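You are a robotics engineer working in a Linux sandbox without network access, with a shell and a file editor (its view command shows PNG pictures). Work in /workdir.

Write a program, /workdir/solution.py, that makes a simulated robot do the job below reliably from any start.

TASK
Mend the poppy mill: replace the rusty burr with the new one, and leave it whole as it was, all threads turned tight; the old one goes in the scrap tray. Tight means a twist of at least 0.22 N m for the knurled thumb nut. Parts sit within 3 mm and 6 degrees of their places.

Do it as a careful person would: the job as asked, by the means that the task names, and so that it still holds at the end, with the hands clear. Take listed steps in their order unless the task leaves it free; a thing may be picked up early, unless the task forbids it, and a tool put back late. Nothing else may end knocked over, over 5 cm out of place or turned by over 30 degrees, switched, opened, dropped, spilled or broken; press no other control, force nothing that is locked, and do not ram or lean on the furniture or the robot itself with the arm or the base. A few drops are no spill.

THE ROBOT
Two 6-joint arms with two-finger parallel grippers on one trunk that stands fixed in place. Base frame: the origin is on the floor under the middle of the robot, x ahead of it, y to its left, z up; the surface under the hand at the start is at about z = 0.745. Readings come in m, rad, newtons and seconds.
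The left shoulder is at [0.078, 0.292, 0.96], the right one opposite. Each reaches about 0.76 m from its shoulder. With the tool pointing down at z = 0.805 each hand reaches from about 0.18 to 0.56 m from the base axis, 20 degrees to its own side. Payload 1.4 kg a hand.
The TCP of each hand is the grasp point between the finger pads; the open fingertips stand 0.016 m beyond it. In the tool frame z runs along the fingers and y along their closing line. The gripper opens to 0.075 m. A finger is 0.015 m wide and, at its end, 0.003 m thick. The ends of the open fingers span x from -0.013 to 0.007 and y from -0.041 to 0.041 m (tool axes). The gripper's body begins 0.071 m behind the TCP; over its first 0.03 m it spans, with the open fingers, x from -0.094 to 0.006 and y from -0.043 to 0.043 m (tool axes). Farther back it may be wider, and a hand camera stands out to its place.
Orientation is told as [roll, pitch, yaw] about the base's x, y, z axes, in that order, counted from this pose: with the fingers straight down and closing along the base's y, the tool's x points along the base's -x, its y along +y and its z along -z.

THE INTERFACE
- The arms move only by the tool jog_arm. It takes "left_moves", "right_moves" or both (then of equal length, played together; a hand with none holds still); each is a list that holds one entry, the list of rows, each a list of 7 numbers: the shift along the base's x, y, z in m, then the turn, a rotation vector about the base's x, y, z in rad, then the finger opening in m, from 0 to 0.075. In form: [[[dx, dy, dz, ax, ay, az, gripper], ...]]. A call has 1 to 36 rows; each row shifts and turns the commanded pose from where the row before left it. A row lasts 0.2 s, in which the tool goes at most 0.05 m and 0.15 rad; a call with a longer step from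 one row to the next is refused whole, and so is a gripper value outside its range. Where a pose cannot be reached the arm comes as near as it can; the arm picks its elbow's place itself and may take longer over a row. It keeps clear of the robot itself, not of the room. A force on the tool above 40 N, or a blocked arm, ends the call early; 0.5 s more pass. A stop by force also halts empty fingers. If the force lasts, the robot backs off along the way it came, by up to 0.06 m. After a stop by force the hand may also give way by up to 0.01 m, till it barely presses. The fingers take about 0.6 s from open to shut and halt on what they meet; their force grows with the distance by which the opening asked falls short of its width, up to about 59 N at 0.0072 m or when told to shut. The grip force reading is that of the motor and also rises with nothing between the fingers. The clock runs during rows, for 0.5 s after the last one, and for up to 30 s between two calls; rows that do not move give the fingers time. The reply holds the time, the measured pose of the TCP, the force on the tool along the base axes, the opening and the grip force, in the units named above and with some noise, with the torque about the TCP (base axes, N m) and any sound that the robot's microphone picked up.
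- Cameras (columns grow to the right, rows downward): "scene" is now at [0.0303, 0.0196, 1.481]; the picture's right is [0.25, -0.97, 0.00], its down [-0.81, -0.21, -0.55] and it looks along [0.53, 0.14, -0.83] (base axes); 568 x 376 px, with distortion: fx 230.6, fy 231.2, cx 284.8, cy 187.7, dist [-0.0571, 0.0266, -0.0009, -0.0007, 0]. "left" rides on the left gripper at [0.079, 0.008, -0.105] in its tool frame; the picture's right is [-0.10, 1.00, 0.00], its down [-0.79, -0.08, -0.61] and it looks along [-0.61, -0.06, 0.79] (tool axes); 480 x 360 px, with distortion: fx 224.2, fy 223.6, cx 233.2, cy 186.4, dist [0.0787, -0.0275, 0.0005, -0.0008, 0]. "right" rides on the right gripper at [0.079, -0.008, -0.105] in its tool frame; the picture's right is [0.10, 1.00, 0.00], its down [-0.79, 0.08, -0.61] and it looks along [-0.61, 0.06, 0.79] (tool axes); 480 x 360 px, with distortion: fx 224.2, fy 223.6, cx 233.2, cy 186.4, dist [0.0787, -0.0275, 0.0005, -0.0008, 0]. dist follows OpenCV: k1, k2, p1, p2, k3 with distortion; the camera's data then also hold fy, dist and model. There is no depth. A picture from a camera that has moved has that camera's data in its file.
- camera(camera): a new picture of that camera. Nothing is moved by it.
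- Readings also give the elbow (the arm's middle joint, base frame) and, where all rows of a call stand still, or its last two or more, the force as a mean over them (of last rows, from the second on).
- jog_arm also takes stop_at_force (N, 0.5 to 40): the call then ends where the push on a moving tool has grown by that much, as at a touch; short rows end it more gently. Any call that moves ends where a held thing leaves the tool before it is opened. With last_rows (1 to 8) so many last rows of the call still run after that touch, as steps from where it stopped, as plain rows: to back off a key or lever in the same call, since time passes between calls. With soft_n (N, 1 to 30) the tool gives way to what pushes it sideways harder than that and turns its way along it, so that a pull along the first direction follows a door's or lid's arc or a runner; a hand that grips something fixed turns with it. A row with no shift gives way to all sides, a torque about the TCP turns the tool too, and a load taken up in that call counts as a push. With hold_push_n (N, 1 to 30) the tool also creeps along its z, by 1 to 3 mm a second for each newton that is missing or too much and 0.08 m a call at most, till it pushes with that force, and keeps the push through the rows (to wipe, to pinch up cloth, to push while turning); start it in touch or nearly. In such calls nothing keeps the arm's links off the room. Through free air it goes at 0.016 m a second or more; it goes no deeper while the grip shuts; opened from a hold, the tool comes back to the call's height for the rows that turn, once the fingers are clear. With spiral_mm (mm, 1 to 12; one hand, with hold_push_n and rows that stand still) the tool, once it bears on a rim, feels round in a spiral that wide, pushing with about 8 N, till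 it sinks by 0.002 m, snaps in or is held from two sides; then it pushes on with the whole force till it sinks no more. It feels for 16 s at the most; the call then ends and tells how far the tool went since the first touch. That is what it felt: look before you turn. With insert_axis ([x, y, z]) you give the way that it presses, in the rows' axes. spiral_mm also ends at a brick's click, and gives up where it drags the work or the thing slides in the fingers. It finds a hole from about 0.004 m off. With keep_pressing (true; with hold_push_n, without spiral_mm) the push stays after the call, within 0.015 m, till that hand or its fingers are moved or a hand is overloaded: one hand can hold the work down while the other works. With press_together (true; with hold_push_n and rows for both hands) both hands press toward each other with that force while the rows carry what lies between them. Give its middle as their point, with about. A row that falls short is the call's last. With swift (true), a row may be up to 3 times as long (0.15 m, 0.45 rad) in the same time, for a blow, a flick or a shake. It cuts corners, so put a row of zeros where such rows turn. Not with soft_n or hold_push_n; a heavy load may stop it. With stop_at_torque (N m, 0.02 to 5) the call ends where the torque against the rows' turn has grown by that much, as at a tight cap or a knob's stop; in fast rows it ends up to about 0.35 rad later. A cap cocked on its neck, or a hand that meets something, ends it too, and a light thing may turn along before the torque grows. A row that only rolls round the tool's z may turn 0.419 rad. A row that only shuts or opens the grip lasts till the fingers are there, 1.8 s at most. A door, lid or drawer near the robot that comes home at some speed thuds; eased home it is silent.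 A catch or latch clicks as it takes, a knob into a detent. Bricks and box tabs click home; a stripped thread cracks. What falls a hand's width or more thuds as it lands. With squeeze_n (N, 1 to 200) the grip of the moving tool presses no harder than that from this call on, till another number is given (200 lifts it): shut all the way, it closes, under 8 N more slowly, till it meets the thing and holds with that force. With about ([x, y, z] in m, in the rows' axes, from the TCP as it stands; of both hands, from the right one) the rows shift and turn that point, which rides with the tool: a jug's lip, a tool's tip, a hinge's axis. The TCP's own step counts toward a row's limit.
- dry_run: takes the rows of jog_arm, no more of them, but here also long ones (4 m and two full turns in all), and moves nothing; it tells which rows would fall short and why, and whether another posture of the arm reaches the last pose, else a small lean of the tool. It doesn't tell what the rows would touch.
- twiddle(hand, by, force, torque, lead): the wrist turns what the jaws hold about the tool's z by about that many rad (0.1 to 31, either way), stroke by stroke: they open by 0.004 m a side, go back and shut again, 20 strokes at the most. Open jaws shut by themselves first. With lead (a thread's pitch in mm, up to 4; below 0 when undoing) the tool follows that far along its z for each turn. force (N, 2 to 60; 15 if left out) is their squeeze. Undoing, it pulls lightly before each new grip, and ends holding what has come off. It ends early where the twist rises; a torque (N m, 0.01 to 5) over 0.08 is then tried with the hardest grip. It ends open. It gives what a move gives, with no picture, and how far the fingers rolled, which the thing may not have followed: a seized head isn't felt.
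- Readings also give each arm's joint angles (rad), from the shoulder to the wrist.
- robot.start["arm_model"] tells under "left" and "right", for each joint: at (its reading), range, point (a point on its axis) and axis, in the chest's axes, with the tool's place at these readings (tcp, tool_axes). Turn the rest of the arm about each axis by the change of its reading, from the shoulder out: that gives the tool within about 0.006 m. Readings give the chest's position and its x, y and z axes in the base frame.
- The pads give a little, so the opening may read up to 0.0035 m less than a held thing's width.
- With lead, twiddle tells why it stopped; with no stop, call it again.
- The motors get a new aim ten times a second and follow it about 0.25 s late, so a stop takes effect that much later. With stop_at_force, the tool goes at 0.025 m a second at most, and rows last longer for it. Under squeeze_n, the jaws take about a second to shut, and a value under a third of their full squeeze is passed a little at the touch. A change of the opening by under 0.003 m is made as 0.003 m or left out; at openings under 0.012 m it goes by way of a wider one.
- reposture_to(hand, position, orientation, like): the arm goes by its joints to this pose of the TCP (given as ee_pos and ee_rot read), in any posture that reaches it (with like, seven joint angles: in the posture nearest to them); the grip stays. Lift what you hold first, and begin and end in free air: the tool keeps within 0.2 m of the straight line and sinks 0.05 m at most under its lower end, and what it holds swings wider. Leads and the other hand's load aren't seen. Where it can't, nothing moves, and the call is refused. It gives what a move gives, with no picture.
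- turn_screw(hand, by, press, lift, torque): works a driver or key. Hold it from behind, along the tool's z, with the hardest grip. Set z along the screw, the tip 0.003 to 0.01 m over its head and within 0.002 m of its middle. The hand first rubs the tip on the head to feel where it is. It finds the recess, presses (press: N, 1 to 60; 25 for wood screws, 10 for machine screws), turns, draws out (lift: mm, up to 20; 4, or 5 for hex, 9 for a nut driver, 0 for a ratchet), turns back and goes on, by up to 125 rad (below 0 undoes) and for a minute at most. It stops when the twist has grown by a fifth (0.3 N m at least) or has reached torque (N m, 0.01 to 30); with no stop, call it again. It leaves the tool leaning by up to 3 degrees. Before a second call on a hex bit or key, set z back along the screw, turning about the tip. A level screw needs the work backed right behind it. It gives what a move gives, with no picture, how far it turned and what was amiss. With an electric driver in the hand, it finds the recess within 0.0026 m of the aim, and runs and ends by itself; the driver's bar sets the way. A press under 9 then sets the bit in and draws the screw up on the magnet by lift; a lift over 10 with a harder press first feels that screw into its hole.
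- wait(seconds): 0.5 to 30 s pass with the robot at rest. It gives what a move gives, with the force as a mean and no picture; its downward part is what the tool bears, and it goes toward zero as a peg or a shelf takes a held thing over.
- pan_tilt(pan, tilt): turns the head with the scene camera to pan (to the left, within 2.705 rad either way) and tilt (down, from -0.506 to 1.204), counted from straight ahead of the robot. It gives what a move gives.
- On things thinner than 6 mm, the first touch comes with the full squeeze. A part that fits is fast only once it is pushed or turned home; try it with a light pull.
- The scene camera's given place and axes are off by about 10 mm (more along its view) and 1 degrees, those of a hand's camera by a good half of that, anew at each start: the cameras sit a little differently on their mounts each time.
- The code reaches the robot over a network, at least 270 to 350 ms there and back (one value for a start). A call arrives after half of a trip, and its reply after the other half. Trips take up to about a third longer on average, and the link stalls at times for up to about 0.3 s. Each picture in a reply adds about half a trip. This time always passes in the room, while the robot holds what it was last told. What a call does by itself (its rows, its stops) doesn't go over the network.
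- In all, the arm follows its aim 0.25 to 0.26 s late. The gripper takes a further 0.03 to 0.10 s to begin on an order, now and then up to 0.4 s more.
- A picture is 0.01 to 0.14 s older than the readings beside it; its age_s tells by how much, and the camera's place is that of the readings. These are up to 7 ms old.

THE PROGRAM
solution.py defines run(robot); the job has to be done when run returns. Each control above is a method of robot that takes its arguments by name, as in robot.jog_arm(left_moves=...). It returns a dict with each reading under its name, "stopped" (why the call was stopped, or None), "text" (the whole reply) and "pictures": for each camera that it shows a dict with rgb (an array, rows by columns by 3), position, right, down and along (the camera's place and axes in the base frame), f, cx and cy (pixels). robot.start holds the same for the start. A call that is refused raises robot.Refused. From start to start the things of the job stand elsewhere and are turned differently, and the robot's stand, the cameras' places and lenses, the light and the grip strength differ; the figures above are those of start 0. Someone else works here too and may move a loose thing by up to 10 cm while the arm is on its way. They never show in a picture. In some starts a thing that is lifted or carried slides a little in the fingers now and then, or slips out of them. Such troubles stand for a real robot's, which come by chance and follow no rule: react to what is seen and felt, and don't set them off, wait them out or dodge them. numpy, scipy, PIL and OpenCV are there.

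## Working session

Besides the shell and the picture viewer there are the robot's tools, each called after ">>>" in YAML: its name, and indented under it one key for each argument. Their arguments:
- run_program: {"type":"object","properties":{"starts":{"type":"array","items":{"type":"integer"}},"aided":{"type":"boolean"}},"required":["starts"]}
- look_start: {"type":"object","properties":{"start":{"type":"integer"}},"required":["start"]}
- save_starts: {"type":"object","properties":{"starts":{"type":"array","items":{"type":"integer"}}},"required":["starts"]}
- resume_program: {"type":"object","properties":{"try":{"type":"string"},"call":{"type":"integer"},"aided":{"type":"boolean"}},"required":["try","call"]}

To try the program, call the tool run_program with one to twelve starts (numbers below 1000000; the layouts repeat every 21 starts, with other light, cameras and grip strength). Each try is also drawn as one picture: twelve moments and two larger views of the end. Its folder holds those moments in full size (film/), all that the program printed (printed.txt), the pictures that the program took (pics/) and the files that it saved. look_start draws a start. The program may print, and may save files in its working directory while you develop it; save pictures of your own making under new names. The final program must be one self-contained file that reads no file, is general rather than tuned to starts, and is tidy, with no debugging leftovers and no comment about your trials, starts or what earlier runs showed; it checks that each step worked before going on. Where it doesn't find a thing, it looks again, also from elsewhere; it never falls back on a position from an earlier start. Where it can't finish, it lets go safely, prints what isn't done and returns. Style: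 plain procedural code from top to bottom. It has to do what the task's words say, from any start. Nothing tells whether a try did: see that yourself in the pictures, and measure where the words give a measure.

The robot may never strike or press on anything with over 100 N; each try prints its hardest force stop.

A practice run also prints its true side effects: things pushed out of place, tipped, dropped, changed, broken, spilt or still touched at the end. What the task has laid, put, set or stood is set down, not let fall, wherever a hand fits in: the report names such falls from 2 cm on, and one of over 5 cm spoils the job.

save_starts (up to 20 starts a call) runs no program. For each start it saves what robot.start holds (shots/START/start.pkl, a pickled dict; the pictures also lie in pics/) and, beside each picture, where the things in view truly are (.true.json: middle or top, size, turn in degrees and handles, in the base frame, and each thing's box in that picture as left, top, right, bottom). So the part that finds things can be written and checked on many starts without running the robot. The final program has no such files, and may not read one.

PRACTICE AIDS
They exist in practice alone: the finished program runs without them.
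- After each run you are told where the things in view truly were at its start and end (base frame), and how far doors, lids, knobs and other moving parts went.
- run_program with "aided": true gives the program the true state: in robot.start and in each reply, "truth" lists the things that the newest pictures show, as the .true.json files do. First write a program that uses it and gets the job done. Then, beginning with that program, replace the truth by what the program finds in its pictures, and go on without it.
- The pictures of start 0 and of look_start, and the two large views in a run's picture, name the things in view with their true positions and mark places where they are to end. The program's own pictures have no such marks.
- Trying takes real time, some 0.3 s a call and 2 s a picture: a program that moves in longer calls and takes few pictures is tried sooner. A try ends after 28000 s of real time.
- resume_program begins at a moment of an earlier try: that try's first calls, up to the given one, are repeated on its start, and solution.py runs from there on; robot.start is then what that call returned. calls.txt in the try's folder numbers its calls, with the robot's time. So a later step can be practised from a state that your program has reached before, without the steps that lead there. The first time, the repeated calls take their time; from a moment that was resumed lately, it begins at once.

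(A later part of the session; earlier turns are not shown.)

View /workdir/runs/063_start159/film.png

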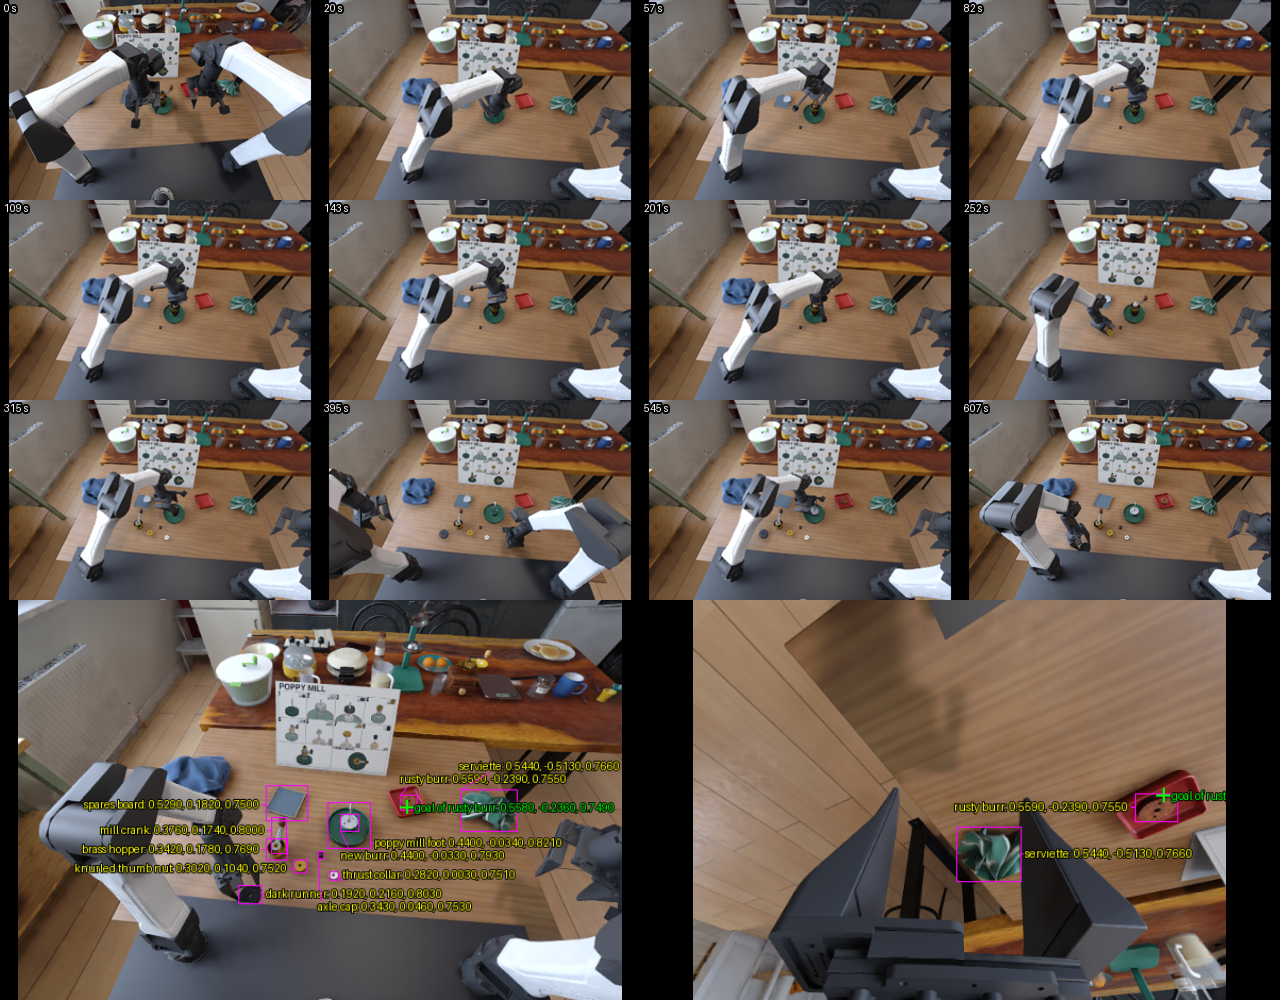

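```bash
cd /workdir; grep -h -A1 "robot's body\|out of reach" runs/0[2-6]*/log.txt | grep '!!' | cut -c1-300 | awk 'NR%4==1' | head -8; cat > t_159.py <<'E'
import io,contextlib,numpy as np,glob,os
from t_132 import Off
with contextlib.redirect_stdout(io.StringIO()):
    o=Off('063_start159',12); sol,W=o.sol,o.W
    ns=sorted(int(os.path.basename(f)[:3]) for f in glob.glob('runs/063_start159/pics/*_left.png'))
    o.survey(5,ns[1:7])
W.body_margin=0.; arm=W.left; np.set_printoptions(precision=3,suppress=True)
print(ns[:8],'base',arm.errors[18:21],'range',arm.low,arm.high)
for n in (345,347,356):
    o.at(n,.053); print(n,arm.p,'yaw',np.degrees(sol.yaw_of(arm.R)).round(),'z',arm.R[:,2],arm.q,'read',sol.forward(arm,arm.q)[0])
hand=sol.hand_points(.054)
for q in sol.column(arm,arm.q,.194):
    p,R,_=sol.forward(arm,q); pts=p+(sol.GRIP_POINT+hand)@R.T
    print(sol.true_pose(arm,q)[0],q,'body %.3f'%sol.room_to_body(arm,q,hand),'minx',pts[pts[:,0].argmin()],'low',pts[pts[:,2]<.135,0].min(initial=9).round(3),'shoulder',np.linalg.norm((pts-arm.point[1])[:,:2],axis=1).min().round(3))
E
OMP_NUM_THREADS=1 timeout 100 python t_159.py
```

```text
 95 213.7        !! None left hand out of reach, approached as far as the arm can: row 13 (row 13: the arm would meet the robot's body; short by 0.006 m and 0.017 rad)
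295 528.0          !! left hand out of reach, approached as far as the arm can: row 1 (row 1: the arm would meet the robot's body; short by 0.024 m and 0.052 rad)
299 532.4          !! left hand out of reach, approached as far as the arm can: row 1 (row 1: the arm would meet the robot's body; short by 0.042 m and 0.087 rad)
304 541.7          !! left hand out of reach, approached as far as the arm can: row 6 (row 6: the arm would meet the robot's body; short by 0.016 m and 0.017 rad)
311 552.6          !! left hand out of reach, approached as far as the arm can: row 1 (row 1: the arm would meet the robot's body; short by 0.047 m and 0.087 rad)
315 560.0          !! left hand out of reach, approached as far as the arm can: row 9 (row 9: the arm would meet the robot's body; short by 0.038 m and 0.017 rad)
323 572.5          !! left hand out of reach, approached as far as the arm can: row 1 (row 1: the arm would meet the robot's body; short by 0.045 m and 0.105 rad)
327 578.7          !! left hand out of reach, approached as far as the arm can: row 1 (row 1: joint 4 at its end (1 is at the shoulder); short by 0.044 m and 0.105 rad)
[0, 8, 9, 11, 14, 17, 19, 22] base [-0.01  -0.01  -0.003] range [-2.583 -1.536  0.6   -1.536  0.035 -2.059] [3.019 2.059 2.6   1.536 3.107 2.059]
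345 [0.261 0.283 0.209] yaw -8.0 z [ 0.113 -0.018 -0.993] [ 0.061 -0.154  2.039  1.228  1.542 -0.071] read [0.254 0.287 0.216]
347 [0.212 0.21  0.039] yaw 43.0 z [-0.265 -0.249 -0.931] [0.042 0.353 2.425 0.721 1.291 0.764] read [0.203 0.219 0.055]
356 [0.214 0.208 0.028] yaw 43.0 z [-0.298 -0.253 -0.92 ] [0.046 0.436 2.391 0.707 1.285 0.765] read [0.205 0.217 0.044]
[0.214 0.208 0.028] [0.046 0.436 2.391 0.707 1.285 0.765] body 0.012 minx [0.152 0.192 0.165] low 0.168 shoulder 0.094
[0.214 0.208 0.036] [0.046 0.406 2.386 0.741 1.285 0.765] body 0.012 minx [0.152 0.192 0.172] low 0.168 shoulder 0.094
[0.214 0.208 0.044] [0.046 0.378 2.38  0.776 1.285 0.765] body 0.012 minx [0.152 0.192 0.18 ] low 0.168 shoulder 0.094
[0.214 0.208 0.052] [0.046 0.35  2.373 0.811 1.285 0.765] body 0.012 minx [0.153 0.192 0.188] low 0.168 shoulder 0.094
[0.214 0.208 0.06 ] [0.046 0.324 2.365 0.845 1.285 0.765] body 0.020 minx [0.153 0.192 0.196] low 0.176 shoulder 0.094
[0.214 0.208 0.068] [0.046 0.298 2.356 0.88  1.285 0.765] body 0.021 minx [0.153 0.192 0.204] low 0.177 shoulder 0.094
[0.214 0.208 0.076] [0.046 0.273 2.346 0.915 1.285 0.765] body 0.021 minx [0.153 0.192 0.212] low 0.177 shoulder 0.095
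[0.214 0.208 0.084] [0.046 0.249 2.334 0.95  1.285 0.765] body 0.021 minx [0.153 0.192 0.219] low 0.177 shoulder 0.095
[0.214 0.208 0.092] [0.046 0.227 2.322 0.986 1.285 0.765] body 0.021 minx [0.154 0.192 0.227] low 0.177 shoulder 0.095
[0.214 0.208 0.1  ] [0.046 0.205 2.309 1.02  1.285 0.765] body 0.022 minx [0.154 0.192 0.235] low 0.178 shoulder 0.095
[0.214 0.208 0.108] [0.046 0.184 2.294 1.055 1.285 0.765] body 0.022 minx [0.154 0.192 0.243] low 0.178 shoulder 0.096
[0.214 0.208 0.116] [0.046 0.165 2.279 1.09  1.285 0.765] body 0.022 minx [0.154 0.192 0.251] low 0.178 shoulder 0.096
[0.214 0.208 0.124] [0.046 0.147 2.263 1.125 1.285 0.765] body 0.022 minx [0.155 0.192 0.259] low 0.178 shoulder 0.096
[0.214 0.208 0.132] [0.046 0.129 2.246 1.159 1.285 0.765] body 0.027 minx [0.155 0.192 0.267] low 0.183 shoulder 0.096
[0.214 0.208 0.14 ] [0.046 0.113 2.228 1.193 1.285 0.765] body 0.047 minx [0.155 0.192 0.274] low 9.0 shoulder 0.097
[0.214 0.208 0.148] [0.046 0.098 2.209 1.227 1.285 0.765] body 0.047 minx [0.155 0.192 0.282] low 9.0 shoulder 0.097
[0.214 0.208 0.156] [0.046 0.084 2.189 1.261 1.285 0.765] body 0.047 minx [0.156 0.192 0.29 ] low 9.0 shoulder 0.097
[0.214 0.208 0.164] [0.046 0.071 2.168 1.295 1.285 0.765] body 0.047 minx [0.156 0.192 0.298] low 9.0 shoulder 0.097
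[0.214 0.208 0.172] [0.046 0.06  2.146 1.328 1.285 0.765] body 0.048 minx [0.156 0.192 0.306] low 9.0 shoulder 0.098
[0.214 0.208 0.18 ] [0.046 0.049 2.124 1.361 1.285 0.765] body 0.048 minx [0.156 0.192 0.314] low 9.0 shoulder 0.098
[0.214 0.208 0.188] [0.046 0.039 2.101 1.394 1.285 0.765] body 0.048 minx [0.157 0.192 0.322] low 9.0 shoulder 0.098
[0.214 0.208 0.194] [0.046 0.033 2.082 1.419 1.285 0.765] body 0.048 minx [0.157 0.192 0.328] low 9.0 shoulder 0.098
```

```bash
cd /workdir; cat > t_154.py <<'E'
import io,contextlib,numpy as np,cv2
from t_132 import Off
with contextlib.redirect_stdout(io.StringIO()):
    o=Off('063_start154',7); sol,W=o.sol,o.W; o.survey(5,[8,9,11,14,17,19])
    cy=W.crank_yaw; W.stack[:]=[W.old,W.runner]; W.new.place='gone'
    for t in (W.cap,W.nut,W.collar,W.hopper): t.place='gone'
    o.at(359); v=sol.check_mill(W.left); W.runner.R=sol.turn(cy*sol.UP); s=sol.measure_yaw(v,W.runner,20*sol.DEG)
print('crank at survey',np.degrees(cy),'runner after release',np.degrees(sol.yaw_of(W.runner.R)),s)
E
OMP_NUM_THREADS=1 timeout 100 python t_154.py 2>&1 | tail -5
cat > t_lead.py <<'E'
exec(open('t_159.py').read().split('hand=')[0])
o.hold(W.runner); hand=sol.hand_points(.054); q0=arm.q
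for step in (.06,.03,.015,.01):
    got=[]; sol.send=lambda a,c,**k:got.extend(c); sol.set_joints(arm,q0)
    sol.drive(arm,sol.pace(arm,sol.column(arm,q0,.194),step),free=False)
    print(step,len(got),[round(1000*sol.room_to_body(arm,q,hand)) for q in got][:12],[round(1000*sol.forward(arm,q)[0][0]) for q in got][:12])
E
OMP_NUM_THREADS=1 timeout 100 python t_lead.py 2>&1 | tail -4
```

```text
crank at survey -98.0856744679232 runner after release -92.90539052989756 0.5052974869807562
0.06 6 [11, 6, 35, 39, 43, 45] [198, 193, 193, 197, 204, 208]
0.03 10 [12, 16, 14, 12, 40, 40, 42, 43, 44, 45] [204, 202, 200, 199, 199, 200, 202, 204, 206, 208]
0.015 18 [7, 13, 13, 19, 18, 18, 17, 17, 43, 43, 43, 43] [199, 206, 206, 205, 204, 204, 203, 203, 203, 203, 204, 204]
0.01 26 [8, 14, 14, 14, 21, 20, 20, 20, 19, 19, 19, 19] [200, 207, 207, 207, 207, 206, 206, 206, 205, 205, 205, 205]
```

>>> save_starts:
  starts: [143,144,148,149,150,151,152,153,154,155,156,159]

```text
shots/143: start.pkl, pics/000_scene.true.json, pics/000_right.true.json, pics/000_left.true.json
shots/144: start.pkl, pics/000_scene.true.json, pics/000_right.true.json, pics/000_left.true.json
shots/148: start.pkl, pics/000_scene.true.json, pics/000_right.true.json, pics/000_left.true.json
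shots/149: start.pkl, pics/000_scene.true.json, pics/000_right.true.json, pics/000_left.true.json
shots/150: start.pkl, pics/000_scene.true.json, pics/000_right.true.json, pics/000_left.true.json
shots/151: start.pkl, pics/000_scene.true.json, pics/000_right.true.json, pics/000_left.true.json
shots/152: start.pkl, pics/000_scene.true.json, pics/000_right.true.json, pics/000_left.true.json
shots/153: start.pkl, pics/000_scene.true.json, pics/000_right.true.json, pics/000_left.true.json
shots/154: start.pkl, pics/000_scene.true.json, pics/000_right.true.json, pics/000_left.true.json
shots/155: start.pkl, pics/000_scene.true.json, pics/000_right.true.json, pics/000_left.true.json
shots/156: start.pkl, pics/000_scene.true.json, pics/000_right.true.json, pics/000_left.true.json
shots/159: start.pkl, pics/000_scene.true.json, pics/000_right.true.json, pics/000_left.true.json
```

```bash
cd /workdir; cat > e4.py <<'E'
from ed import *
rep('''        stopped = reply["stopped"] or "out of reach" in reply["text"]
        if stopped:
            world.body_margin += 0.008 * ("robot's body" in reply["text"])
            read(world.robot.wait(seconds=1.0))
''','''        short = next((line for line in reply["text"].splitlines() if "out of reach" in line), None)
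        stopped = reply["stopped"] or short
        if stopped:
            world.body_margin += 0.008 * ("robot's body" in reply["text"])
            if short and arm.p[0] < NEAR_BODY:
                back_away(arm)
            read(world.robot.wait(seconds=1.0))
''')
rep('''raise Trouble(f"the {arm.name} arm was stopped")''','''raise Trouble(f"the {arm.name} arm was stopped: {stopped}")''')
rep('''def send(arm, commands, **options):''','''def back_away(arm):
    """A hand that has come up against the robot's own body can leave only straight away from it."""
    row = [0.006, 0.0, 0.001, 0.0, 0.0, 0.0, float(arm.opening)]
    world.robot.jog_arm(**{arm.name + "_moves": [[row] * 4]})


def send(arm, commands, **options):''')
rep('''SHOULDER_RADIUS = 0.05
''','''SHOULDER_RADIUS = 0.05
NEAR_BODY = 0.27
''')
E
python e4.py
cat > t_yaw.py <<'E'
import io,contextlib,numpy as np,glob,os,dev
from t_132 import Off
from lay import LAY
def one(s):
    run=('062' if s<148 else '063')+f'_start{s}'
    with contextlib.redirect_stdout(io.StringIO()):
        o=Off(run,s,'d%d'%s); sol,W=o.sol,o.W; got=[]; fc=sol.find_crank
        def f(views):
            for v in views:
                h=sol.altered(W.hopper); got.append((sol.measure_yaw(v,h,np.pi),np.degrees(sol.yaw_of(h.R))))
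            W.hopper.R=sol.turn(np.radians(max(got)[1])*sol.UP)
        sol.find_crank=f
        ns=sorted(int(os.path.basename(f)[:3]) for f in glob.glob(f'runs/{run}/pics/*_left.png')); o.survey(5,ns[1:7])
    true=LAY[s%21]['mill crank']['yaw']
    return s,[(round(a,2),round((b-true+180)%360-180,1)) for a,b in got]
if __name__=='__main__':
    from multiprocessing import Pool
    with Pool(2) as P: res=P.map(one,[143,144,148,149,150,151,152,153,154,155,156,159])
    for s,g in res:
        g=np.array(g,float); best=g[g[:,0].argmax(),1]; ok=(np.abs(g[:,1]-best)<10)&(g[:,0]>0)
        print(s,g.tolist(),'best',best,'mean %.1f'%np.average(g[ok,1],weights=g[ok,0]**2))
E
OMP_NUM_THREADS=1 timeout 150 python t_yaw.py 2>&1 | tail -14; rm -rf d1[45][0-9]
```

```text
143 [[0.35, 3.9], [0.25, -1.3], [0.39, -0.1], [0.44, 3.0], [0.47, 1.7]] best 1.7 mean 1.8
144 [[0.31, 5.6], [0.29, 0.5], [0.38, 0.8], [0.39, 4.3], [0.52, 1.9]] best 1.9 mean 2.5
148 [[0.39, 5.7], [0.32, -0.3], [0.52, -0.2], [0.44, 2.8], [0.51, 0.7]] best -0.2 mean 1.5
149 [[0.41, 1.9], [0.28, 3.0], [0.45, 1.5], [0.41, 4.3], [0.55, 1.5]] best 1.5 mean 2.2
150 [[0.31, 0.3], [0.19, -1.6], [0.44, -2.5], [0.36, -1.3], [0.46, -1.9]] best -1.9 mean -1.6
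151 [[0.35, 2.2], [0.21, 1.3], [0.44, -0.5], [0.47, 3.3], [0.5, 0.2]] best 0.2 mean 1.2
152 [[0.25, 1.1], [0.22, -2.1], [0.39, -0.7], [0.34, 1.2], [0.47, 0.3]] best 0.3 mean 0.1
153 [[0.37, 1.4], [0.3, -1.8], [0.55, -1.0], [0.4, 0.5], [0.48, 0.1]] best -1.0 mean -0.2
154 [[0.31, 3.3], [0.21, -0.5], [0.31, -1.2], [0.47, 3.4], [0.45, 0.1]] best 3.4 mean 1.4
155 [[0.2, 4.4], [0.21, 0.7], [0.35, -1.4], [0.45, 5.4], [0.47, 0.8]] best 0.8 mean 2.1
156 [[0.31, -1.7], [0.24, -0.8], [0.36, -2.4], [0.45, 2.9], [0.48, -0.9]] best -0.9 mean -0.2
159 [[0.19, 2.8], [0.22, 0.6], [0.42, -0.8], [0.28, 1.5], [0.39, 2.5]] best -0.8 mean 1.0
```

```bash
cd /workdir && python -c "import dev;open('/tmp/v6.py','w').write(dev.source())" && python -m py_compile /tmp/v6.py && diff versions/v5.py /tmp/v6.py; cmp solution.py versions/v5.py && echo same; grep -n "crank_yaw" /tmp/v6.py; wc -l /tmp/v6.py
```

```text
34a35
> NEAR_BODY = 0.27
327a329,334
> def back_away(arm):
>     """A hand that has come up against the robot's own body can leave only straight away from it."""
>     row = [0.006, 0.0, 0.001, 0.0, 0.0, 0.0, float(arm.opening)]
>     world.robot.jog_arm(**{arm.name + "_moves": [[row] * 4]})
> 
> 
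343c350,351
<         stopped = reply["stopped"] or "out of reach" in reply["text"]
---
>         short = next((line for line in reply["text"].splitlines() if "out of reach" in line), None)
>         stopped = reply["stopped"] or short
345a354,355
>             if short and arm.p[0] < NEAR_BODY:
>                 back_away(arm)
354c364
<         raise Trouble(f"the {arm.name} arm was stopped")
---
>         raise Trouble(f"the {arm.name} arm was stopped: {stopped}")
same
176:    world.crank_yaw = None
188:        extras += [(part.R @ middle, band + lift) for middle, band in part.extras if world.crank_yaw is not None]
1034:def astride(crank_yaw):
1037:    return [(crank_yaw + (side + skew) * DEG, lean * DEG) for skew in (0, 10, -10, 22, -22) for side, lean in ways]
1040:def askew(crank_yaw):
1042:    return [(crank_yaw + (180 + skew) * DEG, lean * DEG)
1503:        return world.crank_yaw, np.pi
1678:        part.R = turn(world.crank_yaw * UP)
1847:    if world.crank_yaw is not None:
1882:    world.crank_yaw = None
1888:    world.crank_yaw = yaw_of(world.hopper.R)
1936 /tmp/v6.py
```

```bash
cd /workdir && sed -n 1490,1510p /tmp/v6.py; sed -n 1520,1700p /tmp/v6.py; sed -n 1835,1936p /tmp/v6.py; sed -n 325,368p /tmp/v6.py
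```

```text
    if not in_tray(burr):
        raise Trouble("the rusty burr is not in the scrap tray")
    burr.place = "tray"
    rest(arm)


# ---------------------------------------------------------------- building the mill up

def keyed_yaw(part):
    """The yaw that a part has to have on the mill, and the turn after which it looks the same."""
    if part is world.new:
        return yaw_of(world.foot.R), np.pi
    if part is world.runner:
        return world.crank_yaw, np.pi
    if part is world.hopper:
        return yaw_of(world.runner.R), 2 * np.pi
    return None


def fetch(part, yaw, lean):
    """Pick a part up so that it suits the mill with the hand in the given attitude. Where it
        return attitudes(arm, part, part.p, choices if part.p[0] < 0.46 else [])

    def better_spots():
        for spot in free_spots(part, part.p):
            for next_yaw, _ in attitudes(arm, part, spot, sideways(arm, spot, [lean])[:2]):
                choices = ahead(arm, spot, [held_lean(arm)])
                if key:
                    lay = next_yaw - yaw + key[0] - yaw_of(part.R) + yaw_of(arm.R)
                    choices = [(lay + extra, held_lean(arm)) for extra in np.arange(0, 6, key[1])]
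                for lay_yaw, _ in attitudes(arm, part, spot, choices):
                    yield spot, lay_yaw

    for _ in range(3):
        if pick_up(arm, part, suitable):
            return
        if not pick_up(arm, part, lambda: any_attitude(arm, part)):
            break
        view = look(arm)
        if sight_held(arm, view) and part is world.new:
            measure_held_yaw(view)
        set_down(arm, *first(better_spots(), f"lay the {part.name} within reach"))
    raise Trouble(f"the {part.name} is out of reach")


def measure_held_yaw(view):
    arm = world.left
    if measure_yaw(view, arm.part, 15 * DEG):
        arm.hold_R = arm.R.T @ arm.part.R


def on_axle(part):
    return norm((part.p - world.foot.p)[:2]) < 0.012 and part.p[2] < AXLE_TOP


def carry_over_axle(yaw):
    """The hand sags on its way across, so the held part goes as high over the axle's tip as the arm reaches."""
    arm = world.left
    for rise in (0.02, 0.016, 0.012, 0.009):
        poses = [held_pose(arm, np.r_[p[:2], AXLE_TOP + rise], yaw) for p in (arm.part.p, world.foot.p)]
        if min(joints_for(arm, *pose)[1] for pose in poses) > 0.01:
            break
    for pose in poses + [held_pose(arm, world.foot.p + (AXLE_TOP + 0.008) * UP, yaw)]:
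        go(arm, *pose, step=0.02)


def thread_on(part, yaw):
    """Get the held part over the tip of the axle: look at both, then feel round the best guess."""
    arm, foot = world.left, world.foot
    radius = part.bands[:, 2].max()
    offsets = [(radius + 0.014) * heading(yaw)] + [(radius + 0.025) * heading(yaw + side * np.pi / 2) for side in (1, -1)]
    poses = [held_pose(arm, foot.p + offset + (AXLE_TOP + 0.009) * UP, yaw) for offset in offsets + [np.zeros(3)]]
    travel(arm, *first((pose for pose in poses if joints_for(arm, *pose)[1] > 0.01), "reach the axle"))
    view = check_mill(arm)
    if part is world.new:
        measure_yaw(masked(view, [part, altered(mill_shape(), bands=mill_shape().bands[-1:])]), foot, 15 * DEG)
    if part in (world.new, world.runner):
        measure_held_yaw(view)
    above = (AXLE_TOP + 0.006) * UP
    carry_over_axle(yaw)
    for offset in np.r_[np.zeros((2, 3)), circle(6) * 1.7 * MM, circle(10) * 3.2 * MM]:
        for _ in range(4):
            check_mill(arm)
            miss = foot.p + offset + above - part.p
            if norm(miss[:2]) > 0.012:
                carry_over_axle(yaw)
                continue
            if norm(miss) > 0.005 or norm(part.R[:2, 2]) > 2 * DEG:
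                go(arm, *held_pose(arm, foot.p + offset + above, yaw), step=0.01)
            nudge(arm, arm.p + foot.p + offset + above - part.p, 0.5 * MM, 2.5 * MM)
            if norm(miss[:2]) < 0.004:
                break
        if norm((part.p - foot.p - offset)[:2]) > 0.007:
            raise Trouble(f"the {part.name} does not get over the axle")
        for _ in range(4):
            height = part.p[2]
            dip(arm, max(height - AXLE_TOP, 0) + 0.007, push=2.5)
            if part.p[2] > height - MM or part.p[2] < AXLE_TOP - 0.005:
                break
        if on_axle(part) and part.p[2] < AXLE_TOP - 0.005:
            return
        dip(arm, part.p[2] - above[2], push=-1)
    raise Trouble(f"the {part.name} does not go onto the axle")


def lower(height, yaw):
    """Slide the held part down the axle, to about a height, till it bears on something."""
    arm = world.left
    if arm.part.p[2] > height + 0.016:
        go(arm, *held_pose(arm, world.foot.p + (height + 0.008) * UP, yaw), step=0.015, free=False)
    go(arm, *held_pose(arm, world.foot.p + height * UP, yaw), step=0.004, push=3)
    press(arm, 8)


def try_on_pins(seat, yaw):
    """Hold the part above its pins, turn it to a yaw and work it down. Gives the height at which it stays."""
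    arm, above = world.left, world.foot.p + (seat + PIN + 0.008) * UP
    rising = arm.part.p[2] < above[2]
    go(arm, *held_pose(arm, above, yaw_of(arm.R)), step=0.005 if rising else 0.015, push=-3 * rising, free=False)
    go(arm, *held_pose(arm, above, yaw), free=False)
    lower(seat + 0.002, yaw)
    rock(arm, 12)
    press(arm, 8)
    return arm.part.p[2]


def drop_onto_pins(seat, yaw):
    """The held part is first set on top of its pins, turned out of line, so that the drop onto them
    can be told from that height."""
    arm, above = world.left, world.foot.p + (seat + PIN + 0.008) * UP
    rooms = {extra: joints_for(arm, *held_pose(arm, above, yaw + extra * DEG))[1] for extra in (0, 3, -3, 6, -6, 9, -9, 14, -14)}
    on_pins = try_on_pins(seat, yaw + max((14, -14), key=rooms.get) * DEG)
    for extra in (extra * DEG for extra, room in rooms.items() if room > -0.03):
        height = try_on_pins(seat, yaw + extra)
        if height < on_pins - 0.6 * PIN:
            return
        on_pins = max(on_pins, height)
    raise Trouble(f"the {arm.part.name} does not drop onto its pins")


def is_home(part):
    """Whether a part on the axle has come down to its seat. The cap must also have snapped on."""
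    return part.p[2] < loose_seat(part) + 0.006 and (part is not world.cap or world.cap_fast)


def slide_home(part, seat):
    arm, key = world.left, keyed_yaw(part)
    yaw = yaw_of(arm.R) + (wrap(key[0] - yaw_of(part.R), key[1]) if key else 0)
    if part in (world.new, world.hopper):
        return drop_onto_pins(seat, yaw)
    lower(seat, yaw)
    for push in (16, 24, 30):
        if not is_home(part):
            rock(arm, push)
    if not is_home(part):
        raise Trouble(f"the {part.name} does not go home")


def put_on(part):
    """Put a part on the mill. One that has slipped down the axle is gripped there and set home.
    A nut that sinks past the start of its thread is upside down."""
    arm, seat = world.left, loose_seat(part)
    if part.place == "mill":
        grip_on_mill(part)
    else:
        yaw, lean = mill_attitude(part)
        fetch(part, yaw, lean)
        thread_on(part, yaw)
    slide_home(part, seat)
    if part is world.nut and part.p[2] < seat - 0.005:
        lift_clear(part, yaw_of(arm.R))
        park(part, part.p)
        tumble(part)
        stand_up(part)
        raise Trouble("the nut was upside down")
    release(arm, "mill", world.foot.p + seat * UP)
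    go(arm, above_seat(part), arm.R, step=0.02)
    view = check_mill(arm)
    if part is world.runner:
        part.R = turn(world.crank_yaw * UP)
        measure_yaw(view, part, 20 * DEG)


def twist(arm):
    """The clockwise torque on what the hand holds, from how far the wrist falls short of its aim."""
    return STIFFNESS[5] * (arm.side * (arm.q + arm.bias - arm.command)[5] - arm.friction[5])


def screw_down():
    arm, nut = world.left, world.nut
    low, high, lean = nut_strokes()
    reach_nut(lean)
    turns, felt = FREE_TURNS - (nut.p[2] - nut.seat) / PITCH, 0.0
    while turns < FREE_TURNS + 3:
        grip_nut(high, lean)
        yaw = high
        while yaw > low + 0.01:
            safe = 2 * np.pi * (FREE_TURNS - 0.9 - turns)
            step = min(yaw - low, 0.25 if felt > 0.16 else max(safe, 0.8))
            yaw, turns = yaw - step, turns + step / (2 * np.pi)
            nut.p = np.r_[nut.p[:2], max(nut.p[2] - PITCH * step / (2 * np.pi), nut.seat)]
            swing(arm, nut.p + NUT_GRIP * UP, yaw, lean, 0.3, free=False)
                find_fallen(part)
                continue
            if part is not world.cap or not shows_bore(view, part):
                return
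        tumble(part)
    raise Trouble(f"the {part.name} cannot be stood up")


def recover(parts):
    """Get back to a known state, with the hands empty, every part found, and those of the step upright."""
    for arm in sorted((world.left, world.right), key=lambda arm: arm.part is None):
        empty_hand(arm)
    if world.crank_yaw is not None:
        views = find_mill()
        for part in world.things:
            if part.place == "lost" and norm((part.p - world.foot.p)[:2]) < 0.03:
                find_on_axle(part)
        if world.hopper.place == "mill":
            find_crank(views)
        for part in world.things:
            if part.place == "lost":
                find_fallen(part)
        if not is_upright(world.hopper):
            stand_hopper_up()
        for part in parts:
            if is_small(part) and part.place == "table":
                stand_up(part)


# ---------------------------------------------------------------- the job

def set_up(robot):
    world.robot = robot
    world.left, world.right = make_arm(robot.start, "left", 1), make_arm(robot.start, "right", -1)
    make_things()
    read(robot.start)
    for arm in (world.left, world.right):
        arm.command = arm.q
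        p, R, _ = forward(arm, arm.q)
        view = make_view(robot.start["pictures"][arm.name])
        arm.camera_p, arm.camera_R = R.T @ (view.p - p) - GRIP_POINT, R.T @ view.R
        arm.stated_camera_R = arm.camera_R


def survey():
    rest(world.right)
    rest(world.left)
    world.crank_yaw = None
    find_from_head([world.foot, world.new, world.tray])
    world.foot.R, world.new.doubt, world.tray.doubt = np.eye(3), 0.015, 0.015
    move_mill(world.foot.p)
    world.board = world.new.p
    find_crank(calibrate(world.left, world.foot, 0.195, [(0, 10), (-55, 12), (-105, -12), (50, 12), (105, -20)]))
    world.crank_yaw = yaw_of(world.hopper.R)
    world.handover = np.array([0.3, -0.08, 0.0])
    world.handover = first(handover_spots(), "hand over the rusty burr")[0]


def plan():
    """The steps of the job, each with what it acts on and the words for it."""
    parts = [world.runner, world.hopper, world.collar, world.nut, world.cap]
    steps = [(survey, [], "finding the things")]
    steps += [(take_off, [part], f"taking off the {part.name}") for part in parts[::-1] + [world.old]]
    steps += [(scrap_rusty_burr, [], "putting the rusty burr in the scrap tray")]
    steps += [(put_on, [part], f"putting on the {part.name}") for part in [world.new] + parts]
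    steps.insert(-1, (screw_down, [], "turning the nut tight"))
    return steps + [(finish, [], "checking the mill")]


def attempt(step, parts):
    """Do a step, up to six times. Tells whether it worked."""
    world.body_margin = 0.0
    for number in range(6):
        try:
            if number:
                recover(parts)
            step(*parts)
            return True
        except (Trouble, world.robot.Refused, np.linalg.LinAlgError) as trouble:
            print(f"Trouble: {trouble}.")
    return False


def give_up(undone):
    print("Not done: " + ", ".join(undone) + ".")
    for arm in sorted((world.left, world.right), key=lambda arm: arm.part is None):
        for way_out in (empty_hand, let_go, let_go):
            try:
                way_out(arm)
                break
            except (Trouble, world.robot.Refused, np.linalg.LinAlgError) as trouble:
                print(f"The {arm.name} hand is not clear yet: {trouble}.")


def run(robot):
    set_up(robot)
    steps = plan()
    for number, (step, parts, _) in enumerate(steps):
        if not attempt(step, parts):
            give_up([words for _, _, words in steps[number:]])
            return
    print("The mill is mended and the rusty burr is in the scrap tray.")


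# ---------------------------------------------------------------- motion

def back_away(arm):
    """A hand that has come up against the robot's own body can leave only straight away from it."""
    row = [0.006, 0.0, 0.001, 0.0, 0.0, 0.0, float(arm.opening)]
    world.robot.jog_arm(**{arm.name + "_moves": [[row] * 4]})


def send(arm, commands, **options):
    """Play joint commands, one a row."""
    commands = np.clip(commands, arm.low - 0.15 * ELBOW + 0.01, arm.high + 0.05 * ELBOW - 0.01)
    p, R, _ = forward(arm, arm.command)
    rows = []
    for q in commands:
        p_next, R_next, _ = forward(arm, q)
        step = np.r_[p_next - p, turn_of(R_next @ R.T)].round(7)
        count = int(max(norm(step[:3]) / 0.049, norm(step[3:]) / 0.148) / (3 if options.get("swift") else 1)) + 1
        rows += [(step / count).tolist() + [float(arm.opening)]] * count
        p, R = p_next, R_next
    arm.command = commands[-1]
    for begin in range(0, len(rows), 36):
        reply = world.robot.jog_arm(**{arm.name + "_moves": [rows[begin:begin + 36]]}, **options)
        read(reply)
        short = next((line for line in reply["text"].splitlines() if "out of reach" in line), None)
        stopped = reply["stopped"] or short
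        if stopped:
            world.body_margin += 0.008 * ("robot's body" in reply["text"])
            if short and arm.p[0] < NEAR_BODY:
                back_away(arm)
            read(world.robot.wait(seconds=1.0))
            arm.command = arm.q
            break
    if arm.part and arm.width < arm.part.width - 0.006:
        part, arm.part, arm.load = arm.part, None, 0.0
        part.place = "lost"
        raise Trouble(f"the {part.name} slipped out of the fingers")
    if stopped:
        raise Trouble(f"the {arm.name} arm was stopped: {stopped}")


def aim_for(arm, q, push=0.0):
    """The aim that holds the arm in a posture while it bears its load and pushes down with a force."""
```

```bash
cd /workdir && (OMP_NUM_THREADS=1 timeout 170 python mock.py 0 1 > /tmp/mock6.txt 2>&1 &) ; ls; nproc
```

```text
__pycache__
cal1.pkl
cal1.py
cal2.py
cmdlog.py
collect.py
colours.py
colours2.py
d
dev.py
e1.py
e2.py
e3.py
e4.py
ed.py
elbow.py
exp_118.py
exp_132.py
exp_cap.py
exp_col.py
exp_drop.py
exp_hop.py
exp_lim.py
exp_rec.py
fdata.pkl
fing.pkl
fingerba.py
fingerba2.py
fits
getpic.py
go.sh
hooks.py
jumps.py
kin0.py
lay.py
lib0.py
m.png
map0.py
margins.py
millba.py
mkstate.py
mock.py
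mont.py
mot.py
nuts.py
nuts2.py
pics
plt0.py
probe.py
refit.py
replay.py
runs
shapeba.py
shots
slips.py
snapview.py
solution.py
src
st132.pkl
start0
t_120.py
t_132.py
t_154.py
t_159.py
t_3.py
t_askew.py
t_bore.py
t_cross.py
t_glare.py
t_hop.py
t_lead.py
t_moved.py
t_reach.py
t_stats.py
t_tip.py
t_tries.py
t_way.py
t_yaw.py
tab.py
tr.py
v
v0.png
v1.png
versions
vis0.py
x_spiral.py
x_sync.py
yaws.py
2
```

```bash
cd /workdir; ls runs | tail -3; d=$(ls -d runs/063*/*159* runs/063*159* 2>/dev/null | head -1); echo $d; ls $d | head; cat $d/printed.txt; wc -l $d/calls.txt; tail -90 $d/calls.txt | cut -c1-150; cat exp_132.py | head -60; cat go.sh; grep -n "def let_go" -A22 /tmp/v6.py; grep -n "def empty_hand" -A32 /tmp/v6.py
```

```text
063_start157
063_start158
063_start159
runs/063_start159
calls.txt
film
film.png
pics
printed.txt
solution.py
Trouble: the new burr slipped out of the fingers.
Trouble: the left arm was stopped.
Trouble: the left arm was stopped.
Trouble: the left arm was stopped.
Trouble: the left arm was stopped.
Trouble: the left arm was stopped.
Trouble: the left arm was stopped.
Not done: putting on the runner, putting on the hopper, putting on the collar, putting on the nut, turning the nut tight, putting on the cap, checking the mill.
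The left hand is not clear yet: the left arm was stopped.
The left hand is not clear yet: the left arm was stopped.
The left hand is not clear yet: the left arm was stopped.
332 runs/063_start159/calls.txt
243 457.6 s jog_arm
244 458.7 s jog_arm
245 459.9 s jog_arm
246 465.4 s jog_arm
247 468.9 s jog_arm
248 469.2 s camera
249 473.0 s jog_arm
250 473.4 s camera
251 476.9 s jog_arm
252 477.2 s camera
253 479.2 s jog_arm
254 482.7 s jog_arm
255 483.1 s camera
256 486.4 s jog_arm
257 486.7 s camera
258 488.5 s jog_arm
259 489.6 s jog_arm
260 490.6 s jog_arm
261 491.6 s jog_arm
262 492.7 s jog_arm
263 493.7 s jog_arm
264 495.3 s jog_arm
265 496.9 s jog_arm
266 501.3 s jog_arm
267 501.6 s camera
268 503.3 s jog_arm
269 505.0 s jog_arm
270 506.4 s jog_arm
271 506.7 s camera
272 508.4 s jog_arm
273 509.7 s jog_arm
274 510.7 s jog_arm
275 511.8 s jog_arm
276 512.8 s jog_arm
277 513.8 s jog_arm
278 514.9 s jog_arm
279 517.0 s jog_arm
280 519.9 s jog_arm
281 521.5 s jog_arm
282 523.0 s jog_arm
283 525.0 s jog_arm
284 526.3 s jog_arm
285 529.7 s jog_arm
286 531.2 s jog_arm
287 532.7 s jog_arm
288 534.4 s jog_arm
289 536.2 s jog_arm
290 537.5 s jog_arm
291 540.7 s jog_arm
292 542.2 s jog_arm
293 543.2 s jog_arm
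294 544.8 s jog_arm
295 546.2 s jog_arm
296 546.6 s camera
297 551.5 s jog_arm
298 551.9 s camera
299 556.2 s jog_arm
300 556.5 s camera
301 560.7 s jog_arm
302 561.0 s camera
303 562.8 s jog_arm
304 563.8 s jog_arm
305 564.9 s jog_arm
306 565.9 s jog_arm
307 567.0 s jog_arm
308 568.0 s jog_arm
309 569.6 s jog_arm
310 571.3 s jog_arm
311 571.6 s camera
312 573.2 s jog_arm
313 575.0 s wait
314 576.1 s jog_arm
315 578.0 s wait
316 579.1 s jog_arm
317 581.0 s wait
318 582.1 s jog_arm
319 584.0 s wait
320 585.1 s jog_arm
321 587.0 s wait
322 588.2 s jog_arm
323 590.0 s wait
324 591.2 s jog_arm
325 593.0 s wait
326 594.0 s jog_arm
327 595.9 s wait
328 596.9 s jog_arm
329 598.7 s wait
330 599.8 s jog_arm
331 601.0 s jog_arm
332 606.5 s jog_arm
import numpy as np, pickle, dev
def prepare(sol,r):
    W=sol.world; st=pickle.load(open('/workdir/st132.pkl','rb')); vars(W).update(st); W.robot=r
    sol.read(r.start); arm=W.left; arm.opening=0.; arm.load=0.; W.right.command=W.right.q; arm.command=sol.aim_for(arm,arm.q,8); W.cap_fast=False; W.body_margin=0.
    return W,arm
def tell(sol,r,tag):
    W=sol.world; last=r.last; r.spying=True; r.spy(); t=r.truth
    print(tag,'model',(W.cap.p-W.foot.p)*1000,'true cap',t['axle cap']['centre'],t['axle cap']['tilt'],'mill',t['poppy mill foot']['centre'],t['poppy mill foot']['tilt'],'F',last['left_wrist_force'],last.get('heard'),'w',last['left_width'],'rot',last['left_ee_rot'],W.cap_fast)
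def main(sol,r):
    W,arm=prepare(sol,r); tell(sol,r,'start')
    for push in (16,24,30):
        sol.rock(arm,push); tell(sol,r,push)
#!/bin/bash
# go.sh 'arguments of dev.run'
printf "import sys\nsys.path.insert(0,'/workdir')\nimport dev\n$2\ndef run(robot):\n    dev.run(robot,$1)\n" > /workdir/solution.py
1736:def let_go(arm):
1737-    """Lower what the hand holds until it bears on anything, open the fingers and take the hand away."""
1738-    for _ in range(10):
1739-        height = arm.p[2]
1740-        if arm.part:
1741-            dip(arm, 0.02, push=4)
1742-        if arm.p[2] > height - 0.005:
1743-            break
1744-    arm.part = None
1745-    set_fingers(arm, WIDE_OPEN)
1746-    rest(arm)
1747-
1748-
1749-def find_mill():
1750-    """Look at the mill afresh, as it may have been moved or turned. Gives the views."""
1751-    views = []
1752-    for yaw, lean in ((0, 10), (105, -20)):
1753-        gaze(world.left, world.foot.p + 0.05 * UP, yaw * DEG, lean * DEG, 0.22)
1754-        views.append(find_on_table(world.left, world.foot))
1755-    return views
1756-
1757-
1758-def is_small(part):
1721:def empty_hand(arm):
1722-    """Set down what the hand holds, on the mill if it is nearly home there, and take the hand away."""
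1723-    part = arm.part
1724-    if part and on_axle(part) and part.p[2] < min(loose_seat(part) + 0.015, AXLE_TOP - 0.005):
1725-        press(arm, 5)
1726-        release(arm, "mill", world.foot.p + loose_seat(part) * UP)
1727-    elif part:
1728-        if on_axle(part):
1729-            lift_clear(part, yaw_of(arm.R))
1730-        set_down(arm, *first(parking(arm, part, arm.p), f"set down the {part.name}"))
1731-    set_fingers(arm, max(arm.width, 0.062))
1732-    rest(arm)
1733-    settle(arm)
1734-
1735-
1736-def let_go(arm):
1737-    """Lower what the hand holds until it bears on anything, open the fingers and take the hand away."""
1738-    for _ in range(10):
1739-        height = arm.p[2]
1740-        if arm.part:
1741-            dip(arm, 0.02, push=4)
1742-        if arm.p[2] > height - 0.005:
1743-            break
1744-    arm.part = None
1745-    set_fingers(arm, WIDE_OPEN)
1746-    rest(arm)
1747-
1748-
1749-def find_mill():
1750-    """Look at the mill afresh, as it may have been moved or turned. Gives the views."""
1751-    views = []
1752-    for yaw, lean in ((0, 10), (105, -20)):
1753-        gaze(world.left, world.foot.p + 0.05 * UP, yaw * DEG, lean * DEG, 0.22)
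```

```bash
cd /workdir && cp /tmp/v6.py versions/v6.py && cat > exp_159.py <<'EOF'
import pickle, types, traceback, numpy as np
def load():
    sol = types.ModuleType('sol'); exec(compile(open('/workdir/versions/v6.py').read(), 'v6', 'exec'), sol.__dict__); return sol
class Spy:
    def __init__(s, r): s.r = r; s.Refused = r.Refused; s.start = r.start
    def __getattr__(s, n):
        def call(**k):
            a = getattr(s.r, n)(**k)
            print('>>', n, a.get('left_ee_pos'), a.get('left_ee_rot'), 'w', a.get('left_width'), 'stopped', a.get('stopped'),
                  [l for l in a['text'].splitlines() if 'reach' in l or 'body' in l])
            return a
        return call
def main(robot):
    print(robot.start['text'][:2500]); print(list(robot.start))
    sol = load(); W = sol.world
    vars(W).update(pickle.load(open('/workdir/st132.pkl', 'rb'))); W.robot = Spy(robot); W.body_margin = 0.008
    sol.read(robot.start); arm = W.left
    arm.part = None; arm.opening = 0.0 if arm.width < 0.07 else 0.075; arm.load = 0.0; W.right.command = W.right.q
    print('p', arm.p, 'width', arm.width)
    sol.back_away(arm); sol.read(W.robot.wait(seconds=1.0)); arm.command = arm.q
    for k in range(3):
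        try:
            sol.go(arm, arm.p + [0, 0, 0.04], arm.R, step=0.02); print('went up', arm.p)
            sol.go(arm, arm.p + [0.06, 0, 0.04], arm.R, step=0.02); print('went out', arm.p)
            break
        except Exception:
            traceback.print_exc()
EOF
cat > solution.py <<'EOF'
import sys
sys.path.insert(0, '/workdir')
import exp_159
def run(robot):
    exp_159.main(robot)
EOF
python -c "
import exp_159,pickle
s=exp_159.load(); st=pickle.load(open('st132.pkl','rb')); print(list(st))"; grep -n "^def read" -A22 /tmp/v6.py
```

```text
['left', 'right', 'foot', 'old', 'new', 'runner', 'hopper', 'collar', 'nut', 'cap', 'tray', 'stack', 'things', 'crank_yaw', 'board', 'cap_fast']
312:def read(reply):
313-    """Take over the readings. The tool's pose is read more finely than the joints, so both count."""
314-    weights = np.repeat([10.0, 1.0], 3)
315-    for arm in (world.left, world.right):
316-        q = np.array(reply[arm.name + "_joint angles"])[JOINTS]
317-        p, R, J = forward(arm, q)
318-        R_read = Rotation.from_euler("xyz", reply[arm.name + "_ee_rot"]).as_matrix() @ DOWN
319-        miss = np.r_[reply[arm.name + "_ee_pos"] - TABLE * UP - p, turn_of(R_read @ R.T)] * weights
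320-        J = J * weights[:, None]
321-        set_joints(arm, q + solve(J.T @ J + np.eye(6), J.T @ miss))
322-        arm.width = reply[arm.name + "_width"]
323-    heard = str(reply.get("heard"))
324-    world.cap_fast = "snap" in heard or (world.cap_fast and "pop" not in heard)
325-
326-
327-# ---------------------------------------------------------------- motion
328-
329-def back_away(arm):
330-    """A hand that has come up against the robot's own body can leave only straight away from it."""
331-    row = [0.006, 0.0, 0.001, 0.0, 0.0, 0.0, float(arm.opening)]
332-    world.robot.jog_arm(**{arm.name + "_moves": [[row] * 4]})
333-
334-
```

>>> resume_program:
  try: "063_start159"
  call: 312

```text
start 159: the program ran to its end; ended at 581 s after 4 calls; force stops 0; side effects: pm runner is still touched; picture: runs/065_start159/film.png
truly, at the start (base frame, m): poppy mill foot middle [0.44, -0.034, 0.821], turned -52.0 degrees; new burr middle [0.54, 0.156, 0.757], turned -119.0 degrees; dark runner middle [0.44, -0.034, 0.809], turned -52.0 degrees; brass hopper middle [0.44, -0.034, 0.837], turned -52.0 degrees; mill crank middle [0.461, -0.06, 0.868], turned -52.0 degrees; thrust collar middle [0.44, -0.034, 0.867], turned -52.0 degrees; knurled thumb nut middle [0.44, -0.034, 0.88], turned -52.0 degrees; axle cap middle [0.44, -0.034, 0.896], turned -52.0 degrees; rusty burr middle [0.44, -0.034, 0.793], turned -52.0 degrees; scrap top [0.558, -0.236, 0.749], turned -73.0 degrees; scrap tray middle [0.558, -0.236, 0.756], turned -73.0 degrees; spares board middle [0.527, 0.182, 0.75], turned -99.0 degrees
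truly, at the end (base frame, m): poppy mill foot middle [0.44, -0.034, 0.821], turned -52.0 degrees; new burr middle [0.44, -0.033, 0.793], turned -52.0 degrees; dark runner middle [0.281, 0.211, 0.887], turned -40.0 degrees; brass hopper middle [0.342, 0.178, 0.769], turned -6.0 degrees; mill crank middle [0.376, 0.174, 0.8], turned -6.0 degrees; thrust collar middle [0.282, 0.003, 0.751], turned -73.0 degrees; knurled thumb nut middle [0.302, 0.104, 0.752], turned 35.0 degrees; axle cap middle [0.343, 0.046, 0.753], turned -75.0 degrees; rusty burr middle [0.559, -0.239, 0.755], turned 168.0 degrees; scrap top [0.558, -0.236, 0.749], turned -73.0 degrees; spares board middle [0.529, 0.182, 0.75], turned -104.0 degrees; serviette middle [0.544, -0.513, 0.766], its own corners [[0.512, -0.491, 0.746], [0.52, -0.598, 0.746], [0.634, -0.513, 0.757], [0.534, -0.416, 0.746]], 22% lying open
time_s: 573.2
left_ee_pos: [0.1972, 0.2171, 0.8208]
left_ee_rot: [0.122, 0.501, 0.815]
left_wrist_force: [-0.2, -0.7, -5.5]
left_ft_torque: [0.04, -0.08, 0.02]
left_width: 0.0528
left_grasp_force: 50.5
left_joint angles: [0.047, 0.337, 0.0, 2.374, 0.866, 1.285, 0.768]
left_elbow: [0.1669, 0.295, 1.2091]
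left hand out of reach, approached as far as the arm can: row 2 (row 2: the arm would meet the robot's body; short by 0.038 m and 0.017 rad)
right_ee_pos: [0.2314, -0.4705, 0.9688]
right_ee_rot: [0.0, -0.094, -0.616]
right_wrist_force: [0.4, 0.2, -0.5]
right_ft_torque: [-0.04, 0.0, -0.02]
right_width: 0.0749
right_grasp_force: 0.1
right_joint angles: [-0.766, -0.035, 0.0, 1.892, 1.192, 1.557, -0.15]
right_elbow: [0.0679, -0.3069, 1.2241]
left joints allow a turn about the tool's z of: [1.571, 0.0]
chest position: [-0.0001, 0.0001, 0.96]
chest axes: [[1.0, 0.0, 0.0], [0.0, 1.0, 0.0], [0.0, 0.0, 1.0]]
head pan, tilt: [0.098, 0.948]
['stopped', 'text', 'time_s', 'left_ee_pos', 'left_ee_rot', 'left_wrist_force', 'left_ft_torque', 'left_width', 'left_grasp_force', 'left_joint angles', 'left_elbow', 'left hand out of reach, approached as far as the arm can', 'right_ee_pos', 'right_ee_rot', 'right_wrist_force', 'right_ft_torque', 'right_width', 'right_grasp_force', 'right_joint angles', 'right_elbow', "left joints allow a turn about the tool's z of", 'chest position', 'chest axes', 'head pan, tilt', 'pictures', 'arm_model']
p [0.20760042 0.22481827 0.06229454] width 0.0528
>> jog_arm [0.2228, 0.2162, 0.8293] [0.108, 0.489, 0.81] w 0.0528 stopped None []
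>> wait [0.2227, 0.2163, 0.8299] [0.112, 0.492, 0.813] w 0.0528 stopped None []
>> jog_arm [0.2258, 0.2162, 0.8698] [0.117, 0.499, 0.812] w 0.0528 stopped None []
went up [0.23557435 0.22517057 0.11173867]
>> jog_arm [0.2878, 0.213, 0.9064] [0.125, 0.506, 0.815] w 0.0528 stopped None []
went out [0.29685445 0.22463667 0.14861374]
```

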